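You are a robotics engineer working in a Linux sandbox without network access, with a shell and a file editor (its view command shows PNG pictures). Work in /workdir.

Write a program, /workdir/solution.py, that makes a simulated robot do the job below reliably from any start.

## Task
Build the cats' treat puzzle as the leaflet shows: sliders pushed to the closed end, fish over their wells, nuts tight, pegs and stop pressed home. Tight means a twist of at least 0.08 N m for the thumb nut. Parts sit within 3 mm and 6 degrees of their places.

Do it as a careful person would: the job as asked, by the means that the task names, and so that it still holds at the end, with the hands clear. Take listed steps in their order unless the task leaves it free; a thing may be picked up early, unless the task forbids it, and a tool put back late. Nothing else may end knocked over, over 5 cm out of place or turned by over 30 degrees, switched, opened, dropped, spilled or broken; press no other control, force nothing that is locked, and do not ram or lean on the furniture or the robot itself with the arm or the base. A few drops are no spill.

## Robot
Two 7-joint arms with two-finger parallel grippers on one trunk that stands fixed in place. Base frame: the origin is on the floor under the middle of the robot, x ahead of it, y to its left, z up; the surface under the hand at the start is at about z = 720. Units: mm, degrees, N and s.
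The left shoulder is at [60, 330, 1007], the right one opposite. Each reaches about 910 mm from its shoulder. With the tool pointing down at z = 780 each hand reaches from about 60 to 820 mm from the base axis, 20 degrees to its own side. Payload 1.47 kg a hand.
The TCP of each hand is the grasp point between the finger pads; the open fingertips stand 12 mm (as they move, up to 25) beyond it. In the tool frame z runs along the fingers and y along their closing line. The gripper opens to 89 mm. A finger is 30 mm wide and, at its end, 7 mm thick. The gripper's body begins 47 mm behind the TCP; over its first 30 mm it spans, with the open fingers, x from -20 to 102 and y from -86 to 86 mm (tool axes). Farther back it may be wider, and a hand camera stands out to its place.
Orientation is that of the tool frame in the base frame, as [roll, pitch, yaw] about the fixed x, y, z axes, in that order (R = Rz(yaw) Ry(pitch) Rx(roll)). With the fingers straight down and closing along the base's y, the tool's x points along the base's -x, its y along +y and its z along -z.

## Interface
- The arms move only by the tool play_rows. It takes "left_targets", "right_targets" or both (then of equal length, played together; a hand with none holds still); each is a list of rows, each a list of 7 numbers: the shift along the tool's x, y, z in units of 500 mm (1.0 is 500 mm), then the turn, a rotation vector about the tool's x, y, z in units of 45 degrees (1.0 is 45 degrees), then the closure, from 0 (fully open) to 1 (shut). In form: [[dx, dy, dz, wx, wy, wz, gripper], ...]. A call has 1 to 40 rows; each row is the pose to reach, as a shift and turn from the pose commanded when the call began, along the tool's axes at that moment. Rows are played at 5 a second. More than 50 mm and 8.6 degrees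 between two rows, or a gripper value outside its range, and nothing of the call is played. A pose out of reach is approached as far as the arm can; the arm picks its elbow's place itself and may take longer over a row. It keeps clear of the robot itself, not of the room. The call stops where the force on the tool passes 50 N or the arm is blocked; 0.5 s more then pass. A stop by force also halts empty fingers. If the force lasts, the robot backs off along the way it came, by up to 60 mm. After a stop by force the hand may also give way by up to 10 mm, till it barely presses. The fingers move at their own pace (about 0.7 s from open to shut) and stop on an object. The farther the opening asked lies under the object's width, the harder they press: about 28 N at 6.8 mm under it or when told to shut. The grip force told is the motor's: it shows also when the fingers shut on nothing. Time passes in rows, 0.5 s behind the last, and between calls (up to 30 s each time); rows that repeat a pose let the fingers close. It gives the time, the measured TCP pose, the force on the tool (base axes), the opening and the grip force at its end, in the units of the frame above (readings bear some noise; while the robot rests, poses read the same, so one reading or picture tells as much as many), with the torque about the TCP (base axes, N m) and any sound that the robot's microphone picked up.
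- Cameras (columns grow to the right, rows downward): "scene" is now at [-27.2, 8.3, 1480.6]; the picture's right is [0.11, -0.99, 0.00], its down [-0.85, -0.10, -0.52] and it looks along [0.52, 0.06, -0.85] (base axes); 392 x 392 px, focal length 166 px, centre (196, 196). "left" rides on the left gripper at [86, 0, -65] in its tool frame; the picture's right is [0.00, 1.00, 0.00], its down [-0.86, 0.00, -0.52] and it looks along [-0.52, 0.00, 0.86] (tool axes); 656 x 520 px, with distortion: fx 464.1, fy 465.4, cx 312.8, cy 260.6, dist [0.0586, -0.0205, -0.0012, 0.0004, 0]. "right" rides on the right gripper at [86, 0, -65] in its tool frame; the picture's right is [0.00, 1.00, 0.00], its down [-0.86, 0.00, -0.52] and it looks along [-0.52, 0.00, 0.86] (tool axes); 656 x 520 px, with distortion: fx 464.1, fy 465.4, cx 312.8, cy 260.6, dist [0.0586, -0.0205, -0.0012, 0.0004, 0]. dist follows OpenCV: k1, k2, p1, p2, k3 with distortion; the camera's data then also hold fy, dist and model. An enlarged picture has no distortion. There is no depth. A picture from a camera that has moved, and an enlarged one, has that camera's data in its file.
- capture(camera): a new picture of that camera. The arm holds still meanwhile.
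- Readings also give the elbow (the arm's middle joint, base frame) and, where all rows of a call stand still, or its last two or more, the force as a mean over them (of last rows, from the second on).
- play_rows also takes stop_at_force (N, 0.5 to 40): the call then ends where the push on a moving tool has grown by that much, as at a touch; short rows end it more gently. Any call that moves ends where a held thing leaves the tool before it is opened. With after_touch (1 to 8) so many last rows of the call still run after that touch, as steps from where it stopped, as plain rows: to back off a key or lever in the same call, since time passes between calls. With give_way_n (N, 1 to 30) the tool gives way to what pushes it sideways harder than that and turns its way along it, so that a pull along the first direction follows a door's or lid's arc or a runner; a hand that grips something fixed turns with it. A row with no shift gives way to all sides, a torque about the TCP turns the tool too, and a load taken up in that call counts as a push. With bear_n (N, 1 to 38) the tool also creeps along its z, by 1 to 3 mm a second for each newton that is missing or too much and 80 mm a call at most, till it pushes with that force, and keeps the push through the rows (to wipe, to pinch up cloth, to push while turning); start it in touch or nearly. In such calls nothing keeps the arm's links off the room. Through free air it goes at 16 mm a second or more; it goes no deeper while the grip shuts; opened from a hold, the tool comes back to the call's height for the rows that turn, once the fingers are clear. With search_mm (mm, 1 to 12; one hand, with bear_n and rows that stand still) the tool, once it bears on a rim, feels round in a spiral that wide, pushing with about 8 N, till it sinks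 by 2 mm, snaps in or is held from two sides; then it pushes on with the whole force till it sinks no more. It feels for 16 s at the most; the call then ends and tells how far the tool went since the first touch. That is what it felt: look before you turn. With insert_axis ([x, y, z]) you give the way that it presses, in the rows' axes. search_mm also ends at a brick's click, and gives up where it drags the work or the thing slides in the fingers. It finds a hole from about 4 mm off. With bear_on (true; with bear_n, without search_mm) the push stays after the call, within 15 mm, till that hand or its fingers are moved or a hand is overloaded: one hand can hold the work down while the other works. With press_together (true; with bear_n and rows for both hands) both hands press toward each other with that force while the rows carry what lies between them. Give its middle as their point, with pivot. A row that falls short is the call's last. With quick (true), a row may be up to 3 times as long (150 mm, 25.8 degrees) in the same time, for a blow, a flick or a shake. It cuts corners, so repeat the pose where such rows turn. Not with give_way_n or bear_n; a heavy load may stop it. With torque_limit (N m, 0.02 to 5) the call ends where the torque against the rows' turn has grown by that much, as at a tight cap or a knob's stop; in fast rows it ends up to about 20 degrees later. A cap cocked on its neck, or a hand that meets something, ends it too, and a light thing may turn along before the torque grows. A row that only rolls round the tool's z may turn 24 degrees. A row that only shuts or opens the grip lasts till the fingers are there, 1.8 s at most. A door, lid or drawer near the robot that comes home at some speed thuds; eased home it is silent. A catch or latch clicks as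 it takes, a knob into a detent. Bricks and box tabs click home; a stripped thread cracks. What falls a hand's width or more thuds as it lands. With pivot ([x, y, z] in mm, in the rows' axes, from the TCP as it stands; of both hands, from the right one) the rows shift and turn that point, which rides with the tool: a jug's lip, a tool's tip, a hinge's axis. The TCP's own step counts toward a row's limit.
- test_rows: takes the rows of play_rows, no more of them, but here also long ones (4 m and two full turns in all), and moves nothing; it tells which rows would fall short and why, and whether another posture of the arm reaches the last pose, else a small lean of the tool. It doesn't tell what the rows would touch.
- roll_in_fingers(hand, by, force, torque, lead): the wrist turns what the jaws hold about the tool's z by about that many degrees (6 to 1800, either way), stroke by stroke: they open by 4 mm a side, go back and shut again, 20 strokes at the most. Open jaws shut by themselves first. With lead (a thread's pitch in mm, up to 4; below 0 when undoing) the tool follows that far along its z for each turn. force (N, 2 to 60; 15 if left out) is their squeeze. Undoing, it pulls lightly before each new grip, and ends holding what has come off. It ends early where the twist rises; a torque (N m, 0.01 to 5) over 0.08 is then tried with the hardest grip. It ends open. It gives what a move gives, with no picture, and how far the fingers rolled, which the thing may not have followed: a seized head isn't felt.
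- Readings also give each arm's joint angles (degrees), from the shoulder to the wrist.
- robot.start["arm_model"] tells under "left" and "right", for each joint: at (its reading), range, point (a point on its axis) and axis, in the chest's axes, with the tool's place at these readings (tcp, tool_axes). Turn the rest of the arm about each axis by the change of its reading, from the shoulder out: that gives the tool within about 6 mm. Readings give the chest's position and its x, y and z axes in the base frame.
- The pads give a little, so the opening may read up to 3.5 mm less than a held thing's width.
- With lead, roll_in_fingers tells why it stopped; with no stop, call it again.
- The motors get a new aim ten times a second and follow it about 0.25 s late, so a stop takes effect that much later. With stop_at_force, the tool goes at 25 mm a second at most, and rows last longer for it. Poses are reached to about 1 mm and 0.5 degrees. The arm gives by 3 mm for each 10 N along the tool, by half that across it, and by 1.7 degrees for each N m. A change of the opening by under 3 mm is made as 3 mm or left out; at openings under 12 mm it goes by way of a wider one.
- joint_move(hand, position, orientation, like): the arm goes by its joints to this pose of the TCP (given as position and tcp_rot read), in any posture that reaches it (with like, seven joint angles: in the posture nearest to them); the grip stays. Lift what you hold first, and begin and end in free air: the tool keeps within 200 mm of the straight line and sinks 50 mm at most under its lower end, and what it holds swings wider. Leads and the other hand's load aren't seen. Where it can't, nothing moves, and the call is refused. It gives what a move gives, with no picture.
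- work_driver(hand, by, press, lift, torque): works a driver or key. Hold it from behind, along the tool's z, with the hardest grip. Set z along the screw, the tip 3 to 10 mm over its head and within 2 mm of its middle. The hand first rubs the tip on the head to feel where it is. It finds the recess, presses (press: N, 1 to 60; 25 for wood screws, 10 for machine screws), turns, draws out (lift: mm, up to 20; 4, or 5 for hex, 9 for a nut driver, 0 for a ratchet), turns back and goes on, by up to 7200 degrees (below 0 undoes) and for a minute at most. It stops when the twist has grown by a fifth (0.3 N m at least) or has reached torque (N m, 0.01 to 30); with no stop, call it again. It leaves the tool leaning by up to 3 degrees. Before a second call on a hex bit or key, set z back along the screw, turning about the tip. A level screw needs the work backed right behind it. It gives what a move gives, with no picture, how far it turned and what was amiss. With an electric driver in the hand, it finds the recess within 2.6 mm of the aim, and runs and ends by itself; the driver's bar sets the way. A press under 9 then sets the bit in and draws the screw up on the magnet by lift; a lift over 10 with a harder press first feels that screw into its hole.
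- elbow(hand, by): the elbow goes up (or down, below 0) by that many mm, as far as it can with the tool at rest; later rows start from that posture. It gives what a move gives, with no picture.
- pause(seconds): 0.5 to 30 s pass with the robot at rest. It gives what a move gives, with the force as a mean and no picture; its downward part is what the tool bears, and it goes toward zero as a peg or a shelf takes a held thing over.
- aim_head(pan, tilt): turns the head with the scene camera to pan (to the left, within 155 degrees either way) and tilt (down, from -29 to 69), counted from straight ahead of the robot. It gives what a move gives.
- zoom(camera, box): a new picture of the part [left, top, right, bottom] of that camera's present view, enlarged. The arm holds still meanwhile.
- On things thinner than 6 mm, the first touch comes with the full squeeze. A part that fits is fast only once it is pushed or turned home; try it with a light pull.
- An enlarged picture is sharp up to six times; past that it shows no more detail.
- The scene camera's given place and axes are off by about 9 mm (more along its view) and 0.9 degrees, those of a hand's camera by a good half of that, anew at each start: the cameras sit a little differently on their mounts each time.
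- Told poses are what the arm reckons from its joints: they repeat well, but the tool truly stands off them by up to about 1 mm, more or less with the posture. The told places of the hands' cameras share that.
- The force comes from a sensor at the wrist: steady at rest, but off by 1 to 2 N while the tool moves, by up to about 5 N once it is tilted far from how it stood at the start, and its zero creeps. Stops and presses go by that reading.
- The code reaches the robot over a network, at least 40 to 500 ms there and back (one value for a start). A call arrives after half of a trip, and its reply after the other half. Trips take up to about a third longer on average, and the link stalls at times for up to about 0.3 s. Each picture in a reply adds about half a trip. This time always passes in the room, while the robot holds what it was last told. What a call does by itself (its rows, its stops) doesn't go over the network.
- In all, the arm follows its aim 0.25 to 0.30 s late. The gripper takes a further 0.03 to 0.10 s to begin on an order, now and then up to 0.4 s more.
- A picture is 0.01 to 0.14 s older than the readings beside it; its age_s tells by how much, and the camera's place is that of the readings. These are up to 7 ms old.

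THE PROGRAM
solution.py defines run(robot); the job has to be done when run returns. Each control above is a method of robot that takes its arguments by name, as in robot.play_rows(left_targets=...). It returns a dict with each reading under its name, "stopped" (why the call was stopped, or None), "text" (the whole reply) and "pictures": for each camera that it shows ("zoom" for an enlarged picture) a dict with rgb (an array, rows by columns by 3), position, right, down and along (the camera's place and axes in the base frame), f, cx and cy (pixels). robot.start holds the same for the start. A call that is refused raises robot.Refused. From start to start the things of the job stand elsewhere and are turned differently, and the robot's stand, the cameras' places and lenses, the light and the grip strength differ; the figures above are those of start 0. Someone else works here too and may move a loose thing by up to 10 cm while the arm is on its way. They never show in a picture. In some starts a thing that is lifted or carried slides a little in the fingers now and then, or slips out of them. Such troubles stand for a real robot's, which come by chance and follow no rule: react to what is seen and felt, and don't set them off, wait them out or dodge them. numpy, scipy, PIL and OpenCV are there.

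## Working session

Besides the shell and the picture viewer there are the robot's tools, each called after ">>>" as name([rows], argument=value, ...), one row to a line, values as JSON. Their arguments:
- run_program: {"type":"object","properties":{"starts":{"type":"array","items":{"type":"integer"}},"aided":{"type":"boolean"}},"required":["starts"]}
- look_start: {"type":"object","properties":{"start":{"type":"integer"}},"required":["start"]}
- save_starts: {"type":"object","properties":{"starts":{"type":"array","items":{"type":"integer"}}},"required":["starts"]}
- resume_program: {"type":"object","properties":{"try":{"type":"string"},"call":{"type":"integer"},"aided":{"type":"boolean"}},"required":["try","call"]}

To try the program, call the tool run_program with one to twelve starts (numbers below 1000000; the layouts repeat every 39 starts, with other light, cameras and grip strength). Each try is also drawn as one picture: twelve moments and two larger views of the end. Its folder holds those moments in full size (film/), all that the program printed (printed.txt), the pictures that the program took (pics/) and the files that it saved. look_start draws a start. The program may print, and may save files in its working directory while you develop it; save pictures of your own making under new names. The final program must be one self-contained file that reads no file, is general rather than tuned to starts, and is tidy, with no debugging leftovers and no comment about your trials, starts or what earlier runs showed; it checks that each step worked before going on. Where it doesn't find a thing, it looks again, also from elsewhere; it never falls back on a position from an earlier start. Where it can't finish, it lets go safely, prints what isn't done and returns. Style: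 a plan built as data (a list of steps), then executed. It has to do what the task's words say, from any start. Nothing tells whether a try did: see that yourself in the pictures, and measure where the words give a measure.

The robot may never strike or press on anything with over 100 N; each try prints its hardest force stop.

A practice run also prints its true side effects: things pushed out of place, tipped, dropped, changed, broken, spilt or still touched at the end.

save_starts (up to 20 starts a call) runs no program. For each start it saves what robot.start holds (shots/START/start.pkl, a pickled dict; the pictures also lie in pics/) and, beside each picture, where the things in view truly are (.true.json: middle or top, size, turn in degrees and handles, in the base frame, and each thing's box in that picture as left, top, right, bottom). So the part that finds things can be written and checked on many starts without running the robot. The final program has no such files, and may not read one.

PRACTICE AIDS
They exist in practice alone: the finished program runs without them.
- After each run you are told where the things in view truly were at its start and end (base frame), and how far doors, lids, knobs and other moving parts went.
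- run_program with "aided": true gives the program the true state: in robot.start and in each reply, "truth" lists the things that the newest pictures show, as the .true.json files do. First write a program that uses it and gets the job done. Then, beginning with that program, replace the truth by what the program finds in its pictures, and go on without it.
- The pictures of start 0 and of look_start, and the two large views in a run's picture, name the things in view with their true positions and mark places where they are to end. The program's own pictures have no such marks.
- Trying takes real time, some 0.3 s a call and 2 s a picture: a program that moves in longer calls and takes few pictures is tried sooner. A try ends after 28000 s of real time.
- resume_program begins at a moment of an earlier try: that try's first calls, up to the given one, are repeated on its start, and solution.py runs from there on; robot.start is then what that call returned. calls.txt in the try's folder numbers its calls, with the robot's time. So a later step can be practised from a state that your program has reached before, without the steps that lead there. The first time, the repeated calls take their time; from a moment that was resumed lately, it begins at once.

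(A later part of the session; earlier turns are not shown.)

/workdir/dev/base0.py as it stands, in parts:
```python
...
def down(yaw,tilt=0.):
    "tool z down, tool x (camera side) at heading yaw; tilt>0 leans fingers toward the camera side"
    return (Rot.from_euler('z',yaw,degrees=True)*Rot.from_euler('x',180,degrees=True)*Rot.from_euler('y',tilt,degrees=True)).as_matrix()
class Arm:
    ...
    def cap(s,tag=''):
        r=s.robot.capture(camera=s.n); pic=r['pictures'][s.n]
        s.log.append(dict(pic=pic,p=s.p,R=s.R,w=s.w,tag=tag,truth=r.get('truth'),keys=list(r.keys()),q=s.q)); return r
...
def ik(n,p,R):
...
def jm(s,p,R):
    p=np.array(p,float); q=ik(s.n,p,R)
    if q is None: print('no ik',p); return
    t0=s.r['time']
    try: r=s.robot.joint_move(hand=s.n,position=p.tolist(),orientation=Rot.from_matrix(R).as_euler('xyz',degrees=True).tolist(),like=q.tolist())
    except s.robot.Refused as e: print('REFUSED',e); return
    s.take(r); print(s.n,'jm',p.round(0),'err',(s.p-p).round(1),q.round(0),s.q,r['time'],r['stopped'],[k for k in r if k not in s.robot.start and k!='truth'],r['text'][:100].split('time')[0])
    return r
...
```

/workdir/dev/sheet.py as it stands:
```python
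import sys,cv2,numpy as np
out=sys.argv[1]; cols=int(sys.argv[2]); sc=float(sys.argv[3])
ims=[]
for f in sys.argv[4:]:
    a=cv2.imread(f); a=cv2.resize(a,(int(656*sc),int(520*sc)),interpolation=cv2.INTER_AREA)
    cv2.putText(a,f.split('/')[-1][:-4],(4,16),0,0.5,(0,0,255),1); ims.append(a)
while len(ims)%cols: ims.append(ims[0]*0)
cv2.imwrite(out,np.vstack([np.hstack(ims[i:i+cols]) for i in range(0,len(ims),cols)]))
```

>>> run_program(starts=[0])

```text
start 0: the program ran to its end; ended at 98 s after 52 calls; force stops 0; side effects: none; picture: runs/006_start0/film.png
truly, at the start (base frame, mm): puzzle board middle [488.0, 85.0, 744.0], turned -178.0 degrees; blue slider middle [307.0, -167.0, 736.0], turned -87.0 degrees; blue slider middle [416.0, -131.0, 736.0], turned -59.0 degrees; blue slider middle [507.0, -114.0, 736.0], turned 105.0 degrees; teal cup middle [270.0, 117.0, 747.0], turned -146.0 degrees; cup lid middle [313.0, 449.0, 733.0], turned 173.0 degrees; yellow cup middle [328.0, 265.0, 741.0], turned -141.0 degrees; cup lid middle [440.0, 381.0, 733.0], turned -23.0 degrees; pink cup middle [433.0, 263.0, 736.0], turned 8.0 degrees; cup lid middle [528.0, 405.0, 733.0], turned 128.0 degrees; orange fish middle [272.0, -27.0, 725.0], turned 83.0 degrees; orange fish middle [434.0, -234.0, 725.0], turned -85.0 degrees; green peg middle [610.0, -244.0, 728.0], turned 149.0 degrees; green peg middle [603.0, -136.0, 728.0], turned 108.0 degrees; green peg middle [603.0, -382.0, 728.0], turned -176.0 degrees; green peg middle [575.0, -73.0, 728.0], turned -3.0 degrees
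truly, at the end (base frame, mm): puzzle board middle [488.0, 85.0, 744.0], turned -178.0 degrees; blue slider middle [307.0, -167.0, 736.0], turned -87.0 degrees; blue slider middle [416.0, -131.0, 736.0], turned -59.0 degrees; blue slider middle [507.0, -114.0, 736.0], turned 105.0 degrees; teal cup middle [270.0, 117.0, 747.0], turned -146.0 degrees; cup lid middle [313.0, 449.0, 733.0], turned 173.0 degrees; yellow cup middle [331.0, 267.0, 741.0], turned -145.0 degrees; cup lid middle [440.0, 381.0, 733.0], turned -23.0 degrees; pink cup middle [433.0, 263.0, 736.0], turned 8.0 degrees; cup lid middle [528.0, 405.0, 733.0], turned 128.0 degrees; orange fish middle [272.0, -27.0, 725.0], turned 83.0 degrees; orange fish middle [434.0, -234.0, 725.0], turned -85.0 degrees; green peg middle [575.0, -73.0, 728.0], turned -3.0 degrees; thumb nut middle [536.0, 509.0, 728.0], turned -32.0 degrees; thumb nut middle [617.0, 360.0, 728.0], turned 99.0 degrees; peg rack middle [530.0, -255.0, 727.0], turned -90.0 degrees
 go [ 330. -460.  770.] err [-0.4  0.1 -0.1] 0.5 [-22.1, -6.2, -4.0, 164.0, -0.8, 21.9, -115.7] [-0.2 -0.1 -0.2] 70.2
grip 36 36.0 0.0
right go [ 330. -460.  755.] err [ 0.1 -0.2  0. ] 0.3 [-21.9, -2.1, -3.9, 163.4, -0.6, 19.0, -115.2] [ 0.3  0.1 -0.1] 73.6
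STOP stopped in row 6 (right hand): the force on the tool changed by as much as was asked; the commanded pose now lies on the row's line, as far along as the tool got
right go [ 330. -460.  725.] err [ 0.4 -0.2 19.1] 0.2 [-21.8, 0.8, -3.9, 163.3, 0.0, 16.2, -115.7] [ 0.2 -0.1  0.3] 76.0
 36.0 [ 330.4 -460.2  744.1] [ 0.2 -0.1  0.3]
right go [ 330. -460.  770.] err [-1.   0.5  0.2] 0.3 [-21.9, -6.4, -4.2, 164.0, -0.8, 22.2, -115.1] [0.1 0.1 0.2] 77.2
grip 24 24.0 0.0
right go [ 330. -460.  755.] err [ 0.8  0.6 -0.5] 0.4 [-21.6, -2.1, -4.1, 163.7, -1.5, 18.2, -114.2] [ 0.3 -0.1  0. ] 80.5
STOP stopped in row 5 (right hand): the force on the tool changed by as much as was asked; the commanded pose now lies on the row's line, as far along as the tool got
right go [ 330. -460.  725.] err [ 0.3 -0.3 20.1] 0.3 [-21.5, 0.4, -4.3, 163.6, -0.9, 15.7, -114.9] [-0.2  0.1  1.2] 82.6
 24.0 [ 330.3 -460.3  745.1] [-0.2  0.1  1.2]
right go [ 330. -460.  770.] err [-1.1  0.  -0.1] 0.2 [-21.7, -6.3, -4.4, 163.8, -0.9, 22.4, -115.3] [-0.1  0.  -0.1] 83.9
grip 16 15.9 0.0
right go [ 330. -460.  755.] err [ 0.3 -0.1 -0.4] 0.2 [-21.3, -2.1, -4.5, 163.5, 0.0, 18.6, -115.8] [-0.1  0.   0.1] 87.2
STOP stopped in row 5 (right hand): the force on the tool changed by as much as was asked; the commanded pose now lies on the row's line, as far along as the tool got
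right go [ 330. -460.  725.] err [ 0.5 -0.3 20.3] 0.2 [-21.1, 0.5, -4.5, 163.5, 0.7, 16.1, -116.3] [0.4 0.  0. ] 89.2
 15.9 [ 330.5 -460.3  745.3] [0.4 0.  0. ]
right go [ 330. -460.  770.] err [-0.9  0.5 -0.4] 0.4 [-21.5, -6.2, -4.4, 163.9, -2.2, 22.2, -113.9] [0.1 0.3 0. ] 90.5
grip 0 0.0 22.8
right go [ 330. -460.  755.] err [0.  0.1 0. ] 0.2 [-21.0, -2.1, -4.9, 163.5, -0.1, 18.9, -115.8] [ 0.   0.2 -0.1] 93.8
STOP stopped in row 6 (right hand): the force on the tool changed by as much as was asked; the commanded pose now lies on the row's line, as far along as the tool got
right go [ 330. -460.  725.] err [ 0.2 -0.2 19.2] 0.2 [-20.8, 0.8, -4.9, 163.3, 0.8, 16.1, -116.4] [0.1 0.1 0.2] 96.0
 0.0 [ 330.2 -460.2  744.2] [0.1 0.1 0.2]
right go [ 330. -460.  770.] err [-0.3  0.2 -0.1] 0.2 [-21.0, -6.1, -5.1, 163.8, -1.1, 22.1, -115.1] [-0.2  0.1 -0.1] 97.3
254.981680393219
```

```bash
cd /workdir; grep -v "^STOP" runs/006_start0/printed.txt | head -26 | cut -c1-260; python3 dev/sheet.py tmp/a.png 3 0.8 $(ls runs/006_start0/pics/*right.png | sed -n '2,5p') $(ls runs/006_start0/pics/*zoom.png | sed -n '4p') $(ls runs/006_start0/pics/*scene.png | sed -n '2p')
```

```text
left jm [ 150.  700. 1050.] err [-0.3  0.   0.1] [-75. -19.  -1. 123.  -0.  77.  84.] [-72.3, -19.3, -3.5, 122.7, -1.2, 76.5, 84.7] 5.7 None [] 
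right jm [ 150. -700. 1050.] err [-0.2 -0.3 -0.4] [-75. -19.  -1. 123.  -0.  77.  84.] [-72.3, -19.2, -3.4, 122.7, -1.1, 76.5, 84.6] 11.5 None [] 
31.988856554031372
1.0
left jm [430.   0. 900.] err [-0.4 -0.4 -0.1] [ -5.  59.  43. 149. -19. -95. -40.] [101.2, 82.8, -61.9, 149.0, 19.2, -94.3, 69.4] 22.1 None [] 
left go [430.   0. 830.] err [ 1.1  0.5 -0.4] 0.4 [100.1, 94.4, -52.9, 141.2, 32.3, -92.9, 71.8] [-1.9 -1.8  0.5] 23.5
right jm [394.  36. 963.] err [ 0.2  0.2 -0.4] [ 67.   9. -10. 109. -24.  70. 112.] [64.6, 9.0, -6.9, 108.5, -24.9, 70.2, 112.7] 27.5 None [] 
grip 16 15.9 0.1
grip 0 0.0 22.7
left go [430.   0. 870.] err [-0.7 -0.4  0.3] 0.5 [111.8, 107.9, -65.0, 148.4, 30.0, -85.3, 2.8] [-2.1 -1.8  0.4] 36.3
right jm [ 382.   48. 1033.] err [ 0.1 -0.1  0.2] [ 60.   7.   0.  99. -24.  82. 111.] [65.5, 7.4, -5.3, 99.1, -23.7, 81.2, 110.4] 37.9 None [] 
left go [430.   0. 950.] err [-4.6 -0.5 -4.5] 2.4 [99.5, 68.9, -63.0, 151.9, 12.7, -95.9, 57.7] [-10.9  -1.8 -13.4] 42.7
left jm [ 150.  700. 1050.] err [ 0.1 -0.1 -0.6] [-75. -19.  -1. 123.  -0.  77.  84.] [-73.0, -19.1, -2.9, 122.6, -0.8, 76.6, 84.6] 50.3 None [] 
grip 89 88.8 0.1
right jm [ 330. -460.  850.] err [-0.3 -0.2 -0.3] [ -25.  -23.   -0.  160.   -0.   42. -116.] [-24.1, -22.7, -1.8, 160.4, -0.9, 42.3, -115.0] 57.1 None [] 
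right go [ 330. -460.  755.] err [0.  0.3 0.6] 0.2 [-22.8, -2.4, -3.0, 163.6, 0.1, 18.9, -115.9] [0.  0.2 0.2] 58.8
right go [ 330. -460.  725.] err [ 0.6 -0.3  7.1] 0.3 [-22.6, 3.9, -2.9, 163.3, -0.3, 12.7, -115.2] [ 0.1 -0.1  1.1] 61.8
 88.8 [ 330.6 -460.3  732.1] [ 0.1 -0.1  1.1]
right go [ 330. -460.  770.] err [-0.7  0.4 -0.1] 0.4 [-22.4, -6.3, -3.6, 164.0, -0.7, 21.9, -115.3] [ 0.  -0.1  0.1] 63.0
grip 60 60.0 0.1
right go [ 330. -460.  755.] err [ 0.  -0.2 -1. ] 0.3 [-22.1, -1.9, -3.6, 163.4, -0.5, 18.8, -115.2] [0.1 0.  0.2] 66.6
right go [ 330. -460.  725.] err [ 0.1  0.  15.8] 0.2 [-22.0, 1.6, -3.6, 163.3, 0.3, 15.2, -115.8] [0.1 0.  1. ] 69.0
 60.0 [ 330.1 -460.   740.8] [0.1 0.  1. ]
right go [ 330. -460.  770.] err [-0.4  0.1 -0.1] 0.5 [-22.1, -6.2, -4.0, 164.0, -0.8, 21.9, -115.7] [-0.2 -0.1 -0.2] 70.2
```

View /workdir/tmp/a.png

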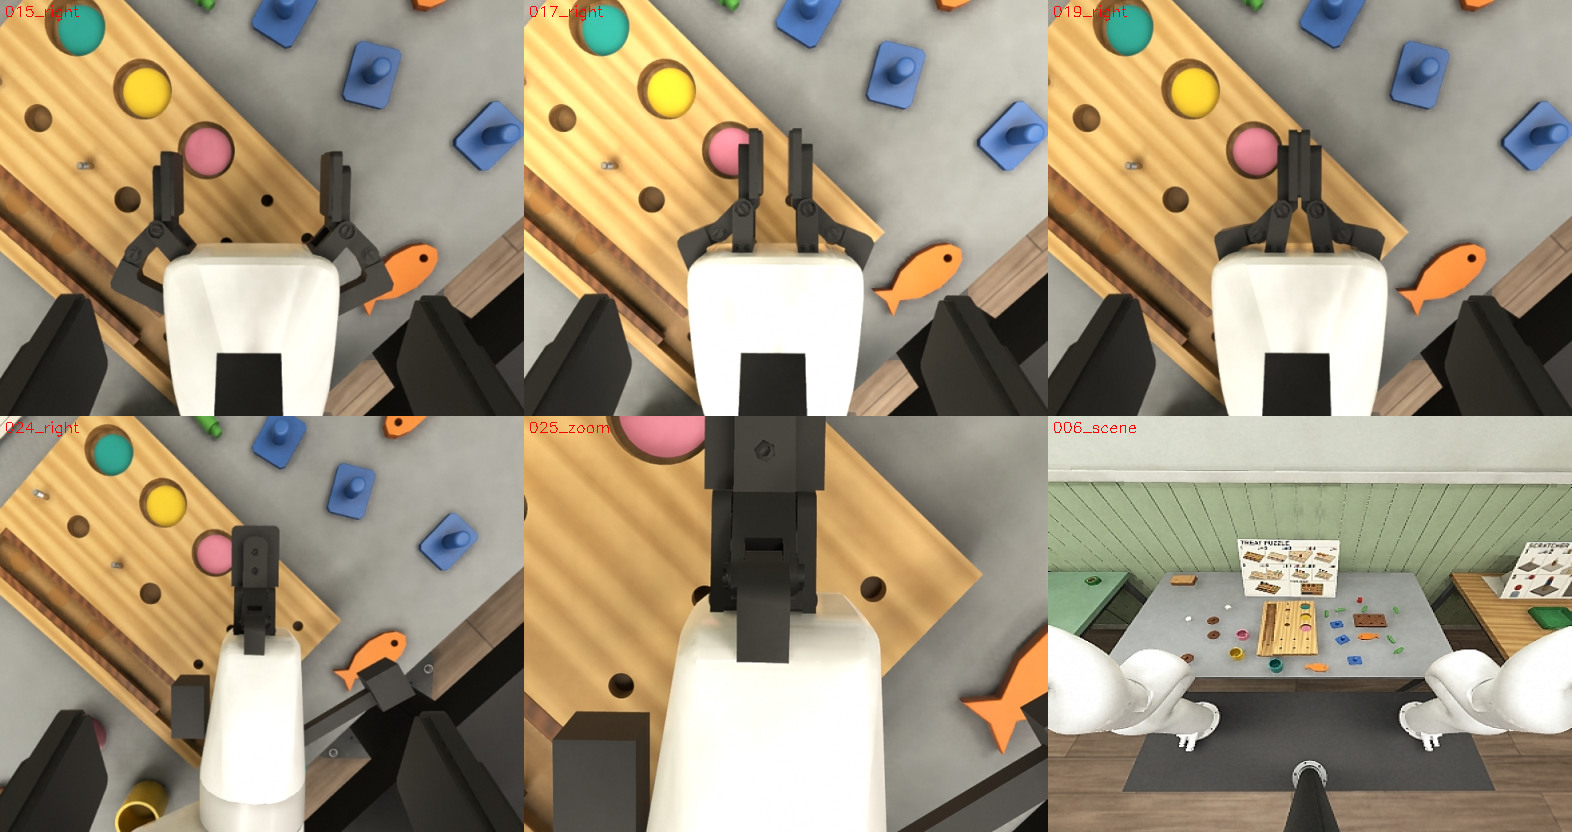

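```bash
cd /workdir; cat dev/base0.py > solution.py; cat >> solution.py <<'E'
import time
def run(robot):
    t0=time.time(); T={}
    class P:
        def __getattr__(s,k):
            f=getattr(robot,k)
            if not callable(f) or k=='Refused': return f
            def g(**a):
                t=time.time(); r=f(**a); T.setdefault(k,[]).append(time.time()-t); return r
            return g
    rb=P()
    L=Arm(rb,'left');R=Arm(rb,'right')
    b=np.array([t for t in robot.start['truth'] if t['name']=='puzzle board'][0]['centre'],float); b[2]=750
    def view(A,tg,rel,tilt,dist,tag):
        sy=330 if A is L else -330
        hd=np.degrees(np.arctan2(tg[1]-sy,tg[0]-60))+rel*(1 if A is R else -1)
        for dt in (0,-10,-20,-30,10,20):
            Rm=down(hd,tilt+dt); p=np.array(tg)-dist*(Rm@[-.518,0,.8554])-Rm@[86,0,-65]
            if ik(A.n,p,Rm) is not None: break
        A.jm(p,Rm); A.cap(tag)
    def own(A):
        s=1 if A is L else -1
        view(A,[690,s*380,720],0,31,430,'far'); view(A,[400,s*400,720],0,25,430,'near')
    def board(A):
        view(A,b,140,10,360,'b1'); view(A,b,60,20,330,'b2'); view(A,b,-30,35,380,'b3')
    own(L); L.jm([230,620,1030],down(60,10))
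    board(R); own(R)
    r=rb.pause(seconds=.5); print(R.p,r['right_position'],R.log[-1]['pic']['position'],rb.capture(camera='right')['pictures']['right']['position'])
    R.jm([230,-620,1030],down(-60,10))
    board(L)
    pickle.dump(dict(L=L.log,R=R.log,start=robot.start),open('log.pkl','wb'))
    print({k:(len(v),round(np.mean(v),2)) for k,v in T.items()},time.time()-t0)
E
```

```text
(no output)
```

>>> run_program(starts=[1,2,8,10,28,17], aided=true)

```text
start 1: the program ran to its end; ended at 39 s after 24 calls; force stops 0; side effects: none; picture: runs/007_start1/film.png
truly, at the start (base frame, mm): puzzle board middle [555.0, 101.0, 744.0], turned 85.0 degrees; blue slider middle [409.0, -133.0, 736.0], turned -80.0 degrees; blue slider middle [480.0, -112.0, 736.0], turned -103.0 degrees; blue slider middle [556.0, -134.0, 736.0], turned -95.0 degrees; teal cup middle [380.0, 127.0, 747.0], turned 21.0 degrees; cup lid middle [398.0, 335.0, 733.0], turned -178.0 degrees; yellow cup middle [438.0, 526.0, 741.0], turned -145.0 degrees; cup lid middle [398.0, 423.0, 733.0], turned -60.0 degrees; pink cup middle [374.0, 228.0, 736.0], turned -97.0 degrees; cup lid middle [602.0, 418.0, 733.0], turned 8.0 degrees; orange fish middle [383.0, -243.0, 725.0], turned -91.0 degrees; orange fish middle [469.0, -240.0, 725.0], turned 62.0 degrees; green peg middle [735.0, -235.0, 728.0], turned 77.0 degrees; green peg middle [727.0, -106.0, 728.0], turned -67.0 degrees; green peg middle [620.0, -165.0, 728.0], turned 146.0 degrees; green peg middle [610.0, -105.0, 728.0], turned -99.0 degrees
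truly, at the end (base frame, mm): puzzle board middle [555.0, 101.0, 744.0], turned 85.0 degrees; blue slider middle [409.0, -133.0, 736.0], turned -80.0 degrees; blue slider middle [480.0, -112.0, 736.0], turned -103.0 degrees; blue slider middle [556.0, -134.0, 736.0], turned -95.0 degrees; teal cup middle [380.0, 127.0, 747.0], turned 21.0 degrees; cup lid middle [398.0, 335.0, 733.0], turned -178.0 degrees; yellow cup middle [438.0, 526.0, 741.0], turned -145.0 degrees; cup lid middle [398.0, 423.0, 733.0], turned -60.0 degrees; pink cup middle [374.0, 228.0, 736.0], turned -97.0 degrees; cup lid middle [602.0, 418.0, 733.0], turned 8.0 degrees; orange fish middle [383.0, -243.0, 725.0], turned -91.0 degrees; orange fish middle [469.0, -240.0, 725.0], turned 62.0 degrees; green peg middle [727.0, -106.0, 728.0], turned -67.0 degrees; green peg middle [620.0, -165.0, 728.0], turned 146.0 degrees; green peg middle [610.0, -105.0, 728.0], turned -99.0 degrees; green peg middle [667.0, -120.0, 728.0], turned -28.0 degrees
left jm [ 651.  377. 1050.] err [ 0.1  0.3 -0.2] [ -5.   1.   0. 114.  -0.  34.  -0.] [1.5, 1.1, -6.1, 114.3, 0.4, 33.4, -0.2] 4.0 None [] 
left jm [ 396.  399. 1052.] err [-0.7  0.3  0.8] [-12. -48.  -0. 150.  -0.  52.  -0.] [-11.8, -47.8, 0.2, 150.3, -0.1, 52.4, 0.1] 6.4 None [] 
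left jm [ 230.  620. 1030.] err [-0.2  0.6 -0.2] [-60. -37.   1. 142.   0.  65.  -0.] [-58.9, -36.5, -0.7, 141.6, -0.3, 65.0, 0.7] 8.8 None [] 
right jm [ 498.  100. 1007.] err [-0.4  0.1 -0.2] [  39.   39.    4.   55.    4.   94. -138.] [36.9, 38.8, 9.0, 55.1, 1.2, 93.8, -136.6] 11.0 None [] 
right jm [554. 106. 983.] err [-0.2 -0.3  0.2] [ 24.  32.  16.  76.  11.  64. -68.] [24.3, 31.6, 16.2, 76.2, 10.2, 64.5, -67.2] 13.9 None [] 
right jm [ 498.   90. 1027.] err [ 0.2 -0.4  0. ] [ 61.   7. -12. 110. -32.  39.  58.] [54.2, 6.7, -5.6, 110.2, -32.9, 39.0, 59.1] 17.8 None [] 
right jm [ 651. -377. 1050.] err [0.6 1.1 0. ] [ -5.   1.  -0. 114.   0.  34.   0.] [19.3, 1.5, -23.9, 113.9, 1.0, 34.0, -0.5] 21.3 None [] 
right jm [ 396. -399. 1052.] err [ 0.3 -0.2 -0.1] [-12. -48.   0. 150.   0.  52.   0.] [-11.8, -47.7, 0.1, 150.4, 0.1, 52.2, 0.0] 24.5 None [] 
[ 396.3 -399.4 1052.1] [396.3, -399.3, 1052.0] [ 445.1 -409.7 1147.1] [ 445.  -409.6 1147.1]
right jm [ 230. -620. 1030.] err [ 0.6 -0.5 -0.4] [-60. -37.   1. 142.   0.  65.   0.] [-59.0, -36.6, -0.6, 141.7, -0.2, 64.7, 0.7] 28.5 None [] 
left jm [ 500.   86. 1007.] err [-0.1 -0.6  0.2] [  20.   11.    6.   95.    5.   81. -140.] [15.0, 11.7, 12.3, 95.2, 4.3, 80.9, -138.7] 32.3 None [] 
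left jm [555.  96. 983.] err [ 0.2  0.2 -0. ] [ 17.   8.   2. 108.  21.  58. -76.] [13.1, 8.3, 6.0, 107.7, 20.8, 57.4, -76.0] 34.9 None [] 
left jm [ 497.   96. 1027.] err [-0.6  0.5  0.5] [  1. -17.  31. 133. -22.  35.  54.] [2.0, -16.6, 30.5, 133.3, -22.7, 35.2, 54.5] 38.9 None [] 
{'joint_move': (12, np.float64(4.54)), 'capture': (11, np.float64(1.88)), 'pause': (1, np.float64(2.02))} 77.37998270988464

start 2: the program ran to its end; ended at 33 s after 24 calls; force stops 0; side effects: none; picture: runs/007_start2/film.png
truly, at the start (base frame, mm): puzzle board middle [602.0, 138.0, 744.0], turned -3.0 degrees; blue slider middle [542.0, -45.0, 736.0], turned -81.0 degrees; blue slider middle [442.0, -101.0, 736.0], turned -68.0 degrees; blue slider middle [655.0, -142.0, 736.0], turned 81.0 degrees; teal cup middle [707.0, 516.0, 747.0], turned 19.0 degrees; cup lid middle [433.0, 398.0, 733.0], turned -88.0 degrees; yellow cup middle [468.0, 317.0, 741.0], turned -112.0 degrees; cup lid middle [512.0, 393.0, 733.0], turned -72.0 degrees; pink cup middle [527.0, 544.0, 736.0], turned 8.0 degrees; cup lid middle [607.0, 419.0, 733.0], turned 154.0 degrees; orange fish middle [455.0, -245.0, 725.0], turned -162.0 degrees; orange fish middle [542.0, -228.0, 725.0], turned -80.0 degrees; green peg middle [857.0, -388.0, 728.0], turned -93.0 degrees; green peg middle [777.0, -27.0, 728.0], turned 88.0 degrees; green peg middle [733.0, -129.0, 728.0], turned -144.0 degrees; green peg middle [645.0, -389.0, 728.0], turned 55.0 degrees
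truly, at the end (base frame, mm): puzzle board middle [602.0, 138.0, 744.0], turned -3.0 degrees; blue slider middle [542.0, -45.0, 736.0], turned -81.0 degrees; blue slider middle [442.0, -101.0, 736.0], turned -68.0 degrees; blue slider middle [655.0, -142.0, 736.0], turned 81.0 degrees; teal cup middle [707.0, 516.0, 747.0], turned 19.0 degrees; cup lid middle [433.0, 398.0, 733.0], turned -88.0 degrees; yellow cup middle [468.0, 317.0, 741.0], turned -112.0 degrees; cup lid middle [512.0, 393.0, 733.0], turned -72.0 degrees; pink cup middle [527.0, 544.0, 736.0], turned 8.0 degrees; cup lid middle [607.0, 419.0, 733.0], turned 154.0 degrees; orange fish middle [455.0, -245.0, 725.0], turned -162.0 degrees; orange fish middle [542.0, -228.0, 725.0], turned -80.0 degrees; green peg middle [777.0, -27.0, 728.0], turned 88.0 degrees; green peg middle [733.0, -129.0, 728.0], turned -144.0 degrees; green peg middle [693.0, -21.0, 728.0], turned 125.0 degrees; green peg middle [597.0, -320.0, 728.0], turned -136.0 degrees
left jm [ 651.  377. 1050.] err [ 0.2 -0.2  0.5] [ -5.   1.   0. 114.  -0.  34.  -0.] [-21.9, 1.3, 17.5, 113.9, -0.9, 34.1, 0.5] 3.9 None [] 
left jm [ 396.  399. 1052.] err [0.2 0.1 0.4] [-12. -48.  -0. 150.  -0.  52.  -0.] [-11.5, -47.8, 0.0, 150.4, -0.2, 52.2, -0.1] 5.8 None [] 
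left jm [ 230.  620. 1030.] err [-0.2  0.1  0.2] [-60. -37.   1. 142.   0.  65.  -0.] [-58.9, -36.6, -0.7, 141.5, -0.2, 65.0, 0.5] 7.9 None [] 
right jm [502. 137. 993.] err [0.3 0.3 0.1] [  45.   36.    3.   62.   -2.   82. -134.] [43.8, 36.9, 4.6, 61.1, -2.6, 82.3, -133.0] 9.4 None [] 
right jm [601. 143. 983.] err [ 0.4 -0.2  0.2] [ 30.  50.  13.  46.   8.  76. -64.] [30.8, 50.0, 10.7, 45.2, 10.0, 76.5, -65.0] 11.7 None [] 
right jm [ 545.  127. 1027.] err [ 0.3  0.3 -0.1] [ 70.  19. -25.  96. -20.  39.  50.] [67.6, 19.3, -22.6, 95.8, -20.6, 39.7, 50.2] 14.8 None [] 
right jm [ 651. -377. 1050.] err [ 0.9  0.7 -0.8] [ -5.   1.  -0. 114.   0.  34.   0.] [-1.2, 1.3, -3.3, 114.0, 0.2, 33.7, -0.2] 17.9 None [] 
right jm [ 396. -399. 1052.] err [ 0.2 -0.3  0.6] [-12. -48.   0. 150.   0.  52.   0.] [-11.3, -47.8, -0.3, 150.3, -0.3, 52.3, 0.0] 20.6 None [] 
[ 396.2 -399.5 1052.8] [396.2, -399.4, 1052.6] [ 446.2 -410.1 1147.7] [ 446.2 -410.  1147.6]
right jm [ 230. -620. 1030.] err [-0.3 -0.3  0.4] [-60. -37.   1. 142.   0.  65.   0.] [-58.9, -36.7, -0.8, 141.7, -0.3, 64.9, 0.7] 23.6 None [] 
left jm [ 549.  118. 1007.] err [-0.2 -0.7  0.2] [  18.   18.    4.   87.    6.   83. -140.] [14.4, 17.4, 7.6, 87.3, 4.3, 82.7, -138.7] 27.1 None [] 
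left jm [603. 133. 983.] err [0.5 0.3 0.4] [  3.  14.  12. 101.  18.  58. -74.] [3.0, 14.1, 12.0, 100.6, 18.0, 58.2, -73.7] 29.4 None [] 
left jm [ 545.  127. 1027.] err [0.6 0.4 0.1] [  9.  -9.  19. 127. -31.  37.  60.] [8.5, -8.8, 19.2, 127.1, -30.8, 37.0, 59.5] 32.9 None [] 
{'joint_move': (12, np.float64(4.29)), 'capture': (11, np.float64(1.5)), 'pause': (1, np.float64(1.74))} 70.10305976867676

start 8: the program ran to its end; ended at 39 s after 24 calls; force stops 0; side effects: none; picture: runs/007_start8/film.png
truly, at the start (base frame, mm): puzzle board middle [602.0, 48.0, 744.0], turned -91.0 degrees; blue slider middle [433.0, -172.0, 736.0], turned -99.0 degrees; blue slider middle [530.0, -158.0, 736.0], turned -89.0 degrees; blue slider middle [638.0, -162.0, 736.0], turned -98.0 degrees; teal cup middle [690.0, 375.0, 747.0], turned 71.0 degrees; cup lid middle [435.0, 341.0, 733.0], turned -74.0 degrees; yellow cup middle [436.0, -83.0, 741.0], turned -87.0 degrees; cup lid middle [539.0, 335.0, 733.0], turned -86.0 degrees; pink cup middle [596.0, 465.0, 736.0], turned 9.0 degrees; cup lid middle [617.0, 310.0, 733.0], turned -99.0 degrees; orange fish middle [436.0, -266.0, 725.0], turned -92.0 degrees; orange fish middle [543.0, -267.0, 725.0], turned -126.0 degrees; green peg middle [770.0, 14.0, 728.0], turned 58.0 degrees; green peg middle [730.0, -170.0, 728.0], turned 46.0 degrees; green peg middle [908.0, -246.0, 728.0], turned 22.0 degrees; green peg middle [595.0, -382.0, 728.0], turned -40.0 degrees
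truly, at the end (base frame, mm): puzzle board middle [602.0, 48.0, 744.0], turned -91.0 degrees; blue slider middle [433.0, -172.0, 736.0], turned -99.0 degrees; blue slider middle [530.0, -158.0, 736.0], turned -89.0 degrees; blue slider middle [638.0, -162.0, 736.0], turned -98.0 degrees; teal cup middle [690.0, 375.0, 747.0], turned 71.0 degrees; cup lid middle [435.0, 341.0, 733.0], turned -74.0 degrees; yellow cup middle [436.0, -83.0, 741.0], turned -87.0 degrees; cup lid middle [539.0, 335.0, 733.0], turned -86.0 degrees; pink cup middle [596.0, 465.0, 736.0], turned 9.0 degrees; cup lid middle [617.0, 310.0, 733.0], turned -99.0 degrees; orange fish middle [436.0, -266.0, 725.0], turned -92.0 degrees; orange fish middle [543.0, -267.0, 725.0], turned -126.0 degrees; green peg middle [770.0, 14.0, 728.0], turned 58.0 degrees; green peg middle [730.0, -170.0, 728.0], turned 46.0 degrees; green peg middle [786.0, -190.0, 728.0], turned 81.0 degrees; red stop middle [788.0, -256.0, 731.0], turned -95.0 degrees
left jm [ 651.  377. 1050.] err [ 0.2 -0.3  0.2] [ -5.   1.   0. 114.  -0.  34.  -0.] [1.6, 1.3, -6.2, 113.9, 0.3, 34.1, -0.4] 4.0 None [] 
left jm [ 396.  399. 1052.] err [-0.8  0.2  0.2] [-12. -48.  -0. 150.  -0.  52.  -0.] [-11.7, -48.1, 0.0, 150.7, 0.0, 52.1, -0.1] 6.3 None [] 
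left jm [ 230.  620. 1030.] err [-0.7  0.6  0.2] [-60. -37.   1. 142.   0.  65.  -0.] [-58.7, -36.7, -1.0, 141.7, -0.4, 64.8, 0.7] 8.7 None [] 
right jm [ 545.   53. 1007.] err [ 0.3  0.  -0. ] [  34.   40.    4.   52.    4.   95. -138.] [31.6, 40.3, 7.6, 52.4, 2.1, 94.8, -137.0] 11.0 None [] 
right jm [602.  53. 983.] err [ 0.2 -0.8 -0.4] [ 19.  33.  15.  75.  11.  65. -68.] [19.0, 32.4, 15.0, 75.0, 11.0, 64.8, -67.7] 13.8 None [] 
right jm [ 544.   43. 1027.] err [-0.7 -0.  -0.2] [ 51.   8.  -9. 109. -32.  39.  58.] [47.5, 7.5, -5.0, 109.3, -32.8, 39.0, 58.9] 17.6 None [] 
right jm [ 651. -377. 1050.] err [ 0.   1.  -0.4] [ -5.   1.  -0. 114.   0.  34.   0.] [16.2, 1.3, -20.8, 114.0, 0.6, 34.0, -0.4] 21.0 None [] 
right jm [ 396. -399. 1052.] err [ 0.3  0.4 -0.2] [-12. -48.   0. 150.   0.  52.   0.] [-11.9, -47.5, 0.2, 150.2, 0.4, 52.4, -0.3] 24.2 None [] 
[ 396.3 -398.8 1052. ] [396.3, -398.7, 1051.9] [ 446.6 -408.3 1146.4] [ 446.6 -408.3 1146.4]
right jm [ 230. -620. 1030.] err [0.5 0.1 0.2] [-60. -37.   1. 142.   0.  65.   0.] [-58.8, -36.6, -0.6, 141.6, -0.4, 65.0, 0.6] 28.2 None [] 
left jm [ 547.   36. 1007.] err [ 0.1 -0.8 -0.5] [  27.   26.    2.   75.    6.   87. -140.] [27.6, 25.9, 1.1, 74.9, 6.1, 87.0, -139.4] 32.1 None [] 
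left jm [602.  43. 983.] err [ 0.3 -0.4  0.1] [  9.  22.  16.  91.  14.  60. -70.] [9.1, 21.5, 15.6, 90.9, 14.2, 60.1, -70.2] 34.8 None [] 
left jm [ 544.   45. 1027.] err [-0.2  0.2 -0.1] [ 26.  -2.  10. 120. -35.  38.  62.] [26.5, -1.6, 9.4, 119.8, -34.2, 38.3, 61.1] 38.8 None [] 
{'joint_move': (12, np.float64(4.63)), 'capture': (11, np.float64(1.81)), 'pause': (1, np.float64(2.01))} 77.60224771499634

start 10: the program ran to its end; ended at 33 s after 24 calls; force stops 0; side effects: none; picture: runs/007_start10/film.png
truly, at the start (base frame, mm): puzzle board middle [570.0, 100.0, 744.0], turned -90.0 degrees; blue slider middle [409.0, -71.0, 736.0], turned -68.0 degrees; blue slider middle [464.0, -162.0, 736.0], turned -96.0 degrees; blue slider middle [531.0, -119.0, 736.0], turned -68.0 degrees; teal cup middle [737.0, 358.0, 747.0], turned -101.0 degrees; cup lid middle [412.0, 304.0, 733.0], turned -119.0 degrees; yellow cup middle [394.0, 219.0, 741.0], turned 24.0 degrees; cup lid middle [456.0, 429.0, 733.0], turned -95.0 degrees; pink cup middle [719.0, 505.0, 736.0], turned 61.0 degrees; cup lid middle [590.0, 381.0, 733.0], turned -81.0 degrees; orange fish middle [411.0, -264.0, 725.0], turned 116.0 degrees; orange fish middle [533.0, -238.0, 725.0], turned -91.0 degrees; green peg middle [746.0, -80.0, 728.0], turned 100.0 degrees; green peg middle [751.0, -367.0, 728.0], turned 47.0 degrees; green peg middle [793.0, -190.0, 728.0], turned 161.0 degrees; green peg middle [570.0, -414.0, 728.0], turned -141.0 degrees
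truly, at the end (base frame, mm): puzzle board middle [570.0, 100.0, 744.0], turned -90.0 degrees; blue slider middle [409.0, -71.0, 736.0], turned -68.0 degrees; blue slider middle [464.0, -162.0, 736.0], turned -96.0 degrees; blue slider middle [531.0, -119.0, 736.0], turned -68.0 degrees; teal cup middle [737.0, 358.0, 747.0], turned -101.0 degrees; cup lid middle [412.0, 304.0, 733.0], turned -119.0 degrees; yellow cup middle [394.0, 219.0, 741.0], turned 24.0 degrees; cup lid middle [456.0, 429.0, 733.0], turned -95.0 degrees; pink cup middle [719.0, 505.0, 736.0], turned 61.0 degrees; cup lid middle [590.0, 381.0, 733.0], turned -81.0 degrees; orange fish middle [411.0, -264.0, 725.0], turned 116.0 degrees; orange fish middle [533.0, -238.0, 725.0], turned -91.0 degrees; green peg middle [746.0, -80.0, 728.0], turned 100.0 degrees; green peg middle [693.0, -111.0, 728.0], turned -118.0 degrees; thumb nut middle [725.0, 97.0, 728.0], turned 59.0 degrees; thumb nut middle [717.0, 210.0, 728.0], turned 85.0 degrees
left jm [ 651.  377. 1050.] err [ 0.   0.3 -0.1] [ -5.   1.   0. 114.  -0.  34.  -0.] [9.3, 1.1, -13.9, 114.3, 0.3, 33.5, -0.3] 4.0 None [] 
left jm [ 396.  399. 1052.] err [-0.5  0.   0.4] [-12. -48.  -0. 150.  -0.  52.  -0.] [-11.4, -47.8, -0.4, 150.4, 0.0, 52.4, -0.1] 6.0 None [] 
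left jm [ 230.  620. 1030.] err [ 0.1  0.5 -0.1] [-60. -37.   1. 142.   0.  65.  -0.] [-58.9, -36.4, -0.6, 141.4, -0.5, 65.1, 0.9] 8.1 None [] 
right jm [ 513.  100. 1007.] err [-0.   0.2  0.4] [  39.   43.    4.   48.    4.   97. -138.] [38.7, 43.2, 4.7, 47.2, 3.3, 97.2, -137.7] 10.3 None [] 
right jm [569. 105. 983.] err [-0.3 -0.2 -0. ] [ 25.  34.  14.  72.  11.  66. -68.] [25.3, 34.0, 14.3, 72.3, 10.7, 65.8, -67.3] 12.7 None [] 
right jm [ 513.   90. 1027.] err [ 0.1 -0.   0.4] [ 63.   9. -16. 108. -30.  39.  57.] [57.2, 8.8, -9.9, 107.8, -31.1, 39.0, 58.0] 16.0 None [] 
right jm [ 651. -377. 1050.] err [-0.5 -0.6 -0.6] [ -5.   1.  -0. 114.   0.  34.   0.] [3.1, 1.0, -7.7, 114.5, 0.3, 33.3, -0.3] 18.3 None [] 
right jm [ 396. -399. 1052.] err [-0.3 -0.6  0.3] [-12. -48.   0. 150.   0.  52.   0.] [-11.7, -47.8, 0.0, 150.4, 0.1, 52.2, -0.3] 20.2 None [] 
[ 395.7 -399.8 1052.5] [396.2, -399.4, 1052.5] [ 445.8 -409.3 1147. ] [ 446.4 -409.  1147. ]
right jm [ 230. -620. 1030.] err [-0.5  0.   0.3] [-60. -37.   1. 142.   0.  65.   0.] [-59.0, -36.6, -0.5, 141.5, -0.5, 65.1, 0.6] 23.3 None [] 
left jm [ 515.   85. 1007.] err [ 0.  -0.5  0.3] [  21.   14.    5.   91.    5.   82. -140.] [18.9, 14.3, 7.5, 91.6, 4.9, 81.7, -139.1] 26.8 None [] 
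left jm [571.  95. 983.] err [-0.   0.1 -0.3] [ 10.  11.   9. 104.  20.  58. -75.] [11.8, 11.2, 7.1, 104.1, 19.8, 58.1, -75.1] 29.0 None [] 
left jm [ 512.   94. 1027.] err [-0.3  0.2  0.2] [  5. -13.  27. 131. -27.  36.  57.] [4.1, -13.0, 28.0, 130.6, -26.3, 35.5, 56.5] 32.5 None [] 
{'joint_move': (12, np.float64(4.1)), 'capture': (11, np.float64(1.49)), 'pause': (1, np.float64(1.8))} 67.78670716285706

start 28: the program ran to its end; ended at 44 s after 24 calls; force stops 0; side effects: none; picture: runs/007_start28/film.png
truly, at the start (base frame, mm): puzzle board middle [570.0, 50.0, 744.0], turned -90.0 degrees; blue slider middle [395.0, -134.0, 736.0], turned 150.0 degrees; blue slider middle [475.0, -217.0, 736.0], turned -91.0 degrees; blue slider middle [574.0, -165.0, 736.0], turned 132.0 degrees; teal cup middle [396.0, 68.0, 747.0], turned -55.0 degrees; cup lid middle [411.0, 371.0, 733.0], turned -165.0 degrees; yellow cup middle [405.0, 256.0, 741.0], turned -15.0 degrees; cup lid middle [483.0, 284.0, 733.0], turned -71.0 degrees; pink cup middle [569.0, 503.0, 736.0], turned -22.0 degrees; cup lid middle [610.0, 255.0, 733.0], turned -91.0 degrees; orange fish middle [494.0, -413.0, 725.0], turned -133.0 degrees; orange fish middle [453.0, -312.0, 725.0], turned -97.0 degrees; green peg middle [751.0, -5.0, 728.0], turned 117.0 degrees; green peg middle [776.0, -402.0, 728.0], turned -15.0 degrees; green peg middle [665.0, -162.0, 728.0], turned -117.0 degrees; green peg middle [726.0, -139.0, 728.0], turned -161.0 degrees
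truly, at the end (base frame, mm): puzzle board middle [570.0, 50.0, 744.0], turned -90.0 degrees; blue slider middle [395.0, -134.0, 736.0], turned 150.0 degrees; blue slider middle [475.0, -217.0, 736.0], turned -91.0 degrees; blue slider middle [574.0, -165.0, 736.0], turned 132.0 degrees; teal cup middle [396.0, 68.0, 747.0], turned -55.0 degrees; cup lid middle [411.0, 371.0, 733.0], turned -165.0 degrees; yellow cup middle [405.0, 256.0, 741.0], turned -15.0 degrees; cup lid middle [483.0, 284.0, 733.0], turned -71.0 degrees; pink cup middle [569.0, 503.0, 736.0], turned -22.0 degrees; cup lid middle [610.0, 255.0, 733.0], turned -91.0 degrees; orange fish middle [494.0, -413.0, 725.0], turned -133.0 degrees; orange fish middle [453.0, -312.0, 725.0], turned -97.0 degrees; green peg middle [751.0, -5.0, 728.0], turned 117.0 degrees; green peg middle [665.0, -162.0, 728.0], turned -117.0 degrees; green peg middle [726.0, -139.0, 728.0], turned -161.0 degrees; green peg middle [549.0, -234.0, 728.0], turned -73.0 degrees
left jm [ 651.  377. 1050.] err [-0.1  0.6  0.1] [ -5.   1.   0. 114.  -0.  34.  -0.] [5.3, 1.1, -9.9, 114.4, 0.4, 33.4, -0.4] 4.2 None [] 
left jm [ 396.  399. 1052.] err [-0.6 -0.1  0.3] [-12. -48.  -0. 150.  -0.  52.  -0.] [-11.7, -47.9, 0.0, 150.4, 0.2, 52.3, 0.0] 6.9 None [] 
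left jm [ 230.  620. 1030.] err [-0.6 -0.1  0.7] [-60. -37.   1. 142.   0.  65.  -0.] [-58.9, -36.6, -0.6, 141.5, -0.4, 65.2, 0.7] 9.6 None [] 
right jm [ 513.   53. 1007.] err [-0.   0.4 -0.1] [  34.   32.    6.   65.    4.   90. -138.] [33.7, 32.3, 5.9, 65.2, 3.5, 90.1, -137.9] 11.8 None [] 
right jm [569.  55. 983.] err [-0.6 -0.3 -0. ] [ 20.  27.  15.  83.  13.  62. -69.] [18.9, 26.8, 16.2, 83.6, 12.3, 62.0, -68.7] 15.0 None [] 
right jm [ 512.   43. 1027.] err [-0.4 -0.3  0. ] [ 60.   3. -15. 115. -33.  38.  60.] [53.7, 2.9, -9.1, 114.8, -33.8, 38.4, 60.4] 19.3 None [] 
right jm [ 651. -377. 1050.] err [0.4 1.1 0. ] [ -5.   1.  -0. 114.   0.  34.   0.] [23.0, 1.4, -27.6, 114.1, 1.3, 33.8, -0.9] 23.1 None [] 
right jm [ 396. -399. 1052.] err [ 0.2 -0.2  0.7] [-12. -48.   0. 150.   0.  52.   0.] [-11.3, -47.8, -0.3, 150.3, -0.2, 52.3, 0.0] 26.6 None [] 
[ 396.2 -399.4 1052.9] [396.2, -399.4, 1052.7] [ 445.1 -409.3 1147.3] [ 445.  -409.3 1147.3]
right jm [ 230. -620. 1030.] err [-0.3 -0.7  0.2] [-60. -37.   1. 142.   0.  65.   0.] [-58.6, -36.4, -0.9, 141.4, -0.5, 65.1, 0.6] 31.6 None [] 
left jm [ 514.   39. 1007.] err [-0.2 -0.4  0.1] [  27.   19.    3.   85.    6.   84. -140.] [28.1, 18.8, 2.2, 85.2, 5.8, 83.4, -139.6] 35.5 None [] 
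left jm [570.  44. 983.] err [ 0.4  1.  -0.2] [ 14.  15.  10.  99.  18.  59. -74.] [14.4, 15.6, 9.7, 98.4, 18.1, 59.2, -73.5] 38.7 None [] 
left jm [ 512.   49. 1027.] err [ 0.2  0.1 -0.2] [ 27.  -7.  10. 126. -34.  38.  62.] [27.8, -7.1, 9.5, 125.6, -33.7, 37.8, 61.3] 43.1 None [] 
{'joint_move': (12, np.float64(5.44)), 'capture': (11, np.float64(2.17)), 'pause': (1, np.float64(2.48))} 91.75662469863892

start 17: the program ran to its end; ended at 42 s after 24 calls; force stops 0; side effects: none; picture: runs/007_start17/film.png
truly, at the start (base frame, mm): puzzle board middle [418.0, 170.0, 744.0], turned 82.0 degrees; blue slider middle [345.0, -69.0, 736.0], turned -89.0 degrees; blue slider middle [425.0, -51.0, 736.0], turned -72.0 degrees; blue slider middle [509.0, -54.0, 736.0], turned -91.0 degrees; teal cup middle [530.0, 524.0, 747.0], turned -102.0 degrees; cup lid middle [329.0, 462.0, 733.0], turned -98.0 degrees; yellow cup middle [391.0, 540.0, 741.0], turned 137.0 degrees; cup lid middle [411.0, 463.0, 733.0], turned -83.0 degrees; pink cup middle [398.0, 389.0, 736.0], turned 159.0 degrees; cup lid middle [632.0, 439.0, 733.0], turned -113.0 degrees; orange fish middle [443.0, -289.0, 725.0], turned -5.0 degrees; orange fish middle [359.0, -220.0, 725.0], turned -80.0 degrees; green peg middle [601.0, 127.0, 728.0], turned 95.0 degrees; green peg middle [700.0, -223.0, 728.0], turned 164.0 degrees; green peg middle [637.0, -23.0, 728.0], turned 23.0 degrees; green peg middle [700.0, 50.0, 728.0], turned 134.0 degrees
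truly, at the end (base frame, mm): puzzle board middle [418.0, 170.0, 744.0], turned 82.0 degrees; blue slider middle [345.0, -69.0, 736.0], turned -89.0 degrees; blue slider middle [425.0, -51.0, 736.0], turned -72.0 degrees; blue slider middle [509.0, -54.0, 736.0], turned -91.0 degrees; cup lid middle [329.0, 462.0, 733.0], turned -98.0 degrees; yellow cup middle [391.0, 540.0, 741.0], turned 137.0 degrees; cup lid middle [411.0, 463.0, 733.0], turned -83.0 degrees; pink cup middle [398.0, 389.0, 736.0], turned 159.0 degrees; cup lid middle [632.0, 439.0, 733.0], turned -113.0 degrees; orange fish middle [443.0, -289.0, 725.0], turned -5.0 degrees; orange fish middle [359.0, -220.0, 725.0], turned -80.0 degrees; green peg middle [601.0, 127.0, 728.0], turned 95.0 degrees; green peg middle [637.0, -23.0, 728.0], turned 23.0 degrees; green peg middle [700.0, 50.0, 728.0], turned 134.0 degrees; green peg middle [630.0, -79.0, 728.0], turned 138.0 degrees; thumb nut middle [596.0, 247.0, 728.0], turned 179.0 degrees
left jm [ 651.  377. 1050.] err [-0.2 -0.2 -0.3] [ -5.   1.   0. 114.  -0.  34.  -0.] [-10.5, 1.0, 6.1, 114.4, -0.5, 33.4, 0.6] 3.7 None [] 
left jm [ 396.  399. 1052.] err [ 0.2  0.2 -0. ] [-12. -48.  -0. 150.  -0.  52.  -0.] [-11.1, -47.8, -0.5, 150.5, -0.3, 52.1, 0.1] 6.3 None [] 
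left jm [ 230.  620. 1030.] err [0.  0.3 0.5] [-60. -37.   1. 142.   0.  65.  -0.] [-58.8, -36.8, -0.8, 141.7, -0.4, 64.9, 0.8] 9.0 None [] 
right jm [ 363.  156. 1007.] err [-0.6 -0.2 -0. ] [  50.   27.    7.   74.    3.   87. -138.] [48.8, 26.7, 9.2, 74.0, 2.4, 86.9, -137.2] 10.8 None [] 
right jm [416. 175. 983.] err [-0.1 -0.3 -0.7] [ 37.  22.  15.  90.  14.  61. -70.] [36.2, 22.5, 15.6, 89.7, 13.9, 60.6, -70.2] 13.9 None [] 
right jm [ 365.  146. 1027.] err [-0.   0.3  0.3] [ 55.  -1.   8. 119. -35.  39.  62.] [53.2, -0.9, 9.6, 119.0, -34.4, 38.3, 61.4] 18.1 None [] 
right jm [ 651. -377. 1050.] err [-0.5  1.6 -0.5] [ -5.   1.  -0. 114.   0.  34.   0.] [16.1, 1.3, -20.6, 114.1, 0.6, 34.0, -0.3] 21.9 None [] 
right jm [ 396. -399. 1052.] err [-0.3  1.8  0.1] [-12. -48.   0. 150.   0.  52.   0.] [-11.3, -47.8, 0.0, 150.3, -0.2, 52.5, 0.5] 24.5 None [] 
[ 395.7 -397.4 1052.3] [395.9, -397.3, 1052.3] [ 446.4 -407.  1147.1] [ 446.5 -407.  1147. ]
right jm [ 230. -620. 1030.] err [ 0.2 -0.1 -0.1] [-60. -37.   1. 142.   0.  65.   0.] [-58.8, -36.5, -0.7, 141.5, -0.4, 65.0, 0.8] 30.0 None [] 
left jm [ 363.  154. 1007.] err [-0.1 -0.8  0.1] [  29.  -18.   -3.  128.    6.   78. -140.] [27.7, -18.2, -1.7, 127.8, 6.3, 78.0, -139.8] 33.8 None [] 
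left jm [419. 165. 983.] err [-0.2  0.2  0.1] [ 35. -22. -17. 139.  14.  55. -74.] [34.1, -21.9, -16.8, 138.6, 14.7, 55.1, -73.8] 36.8 None [] 
left jm [ 360.  164. 1027.] err [0.5 0.2 0.2] [ 17. -51.  21. 157.  -8.  45.  45.] [16.5, -51.5, 21.8, 157.3, -7.2, 44.6, 44.7] 40.9 None [] 
{'joint_move': (12, np.float64(4.69)), 'capture': (11, np.float64(2.04)), 'pause': (1, np.float64(2.67))} 81.55378937721252
```

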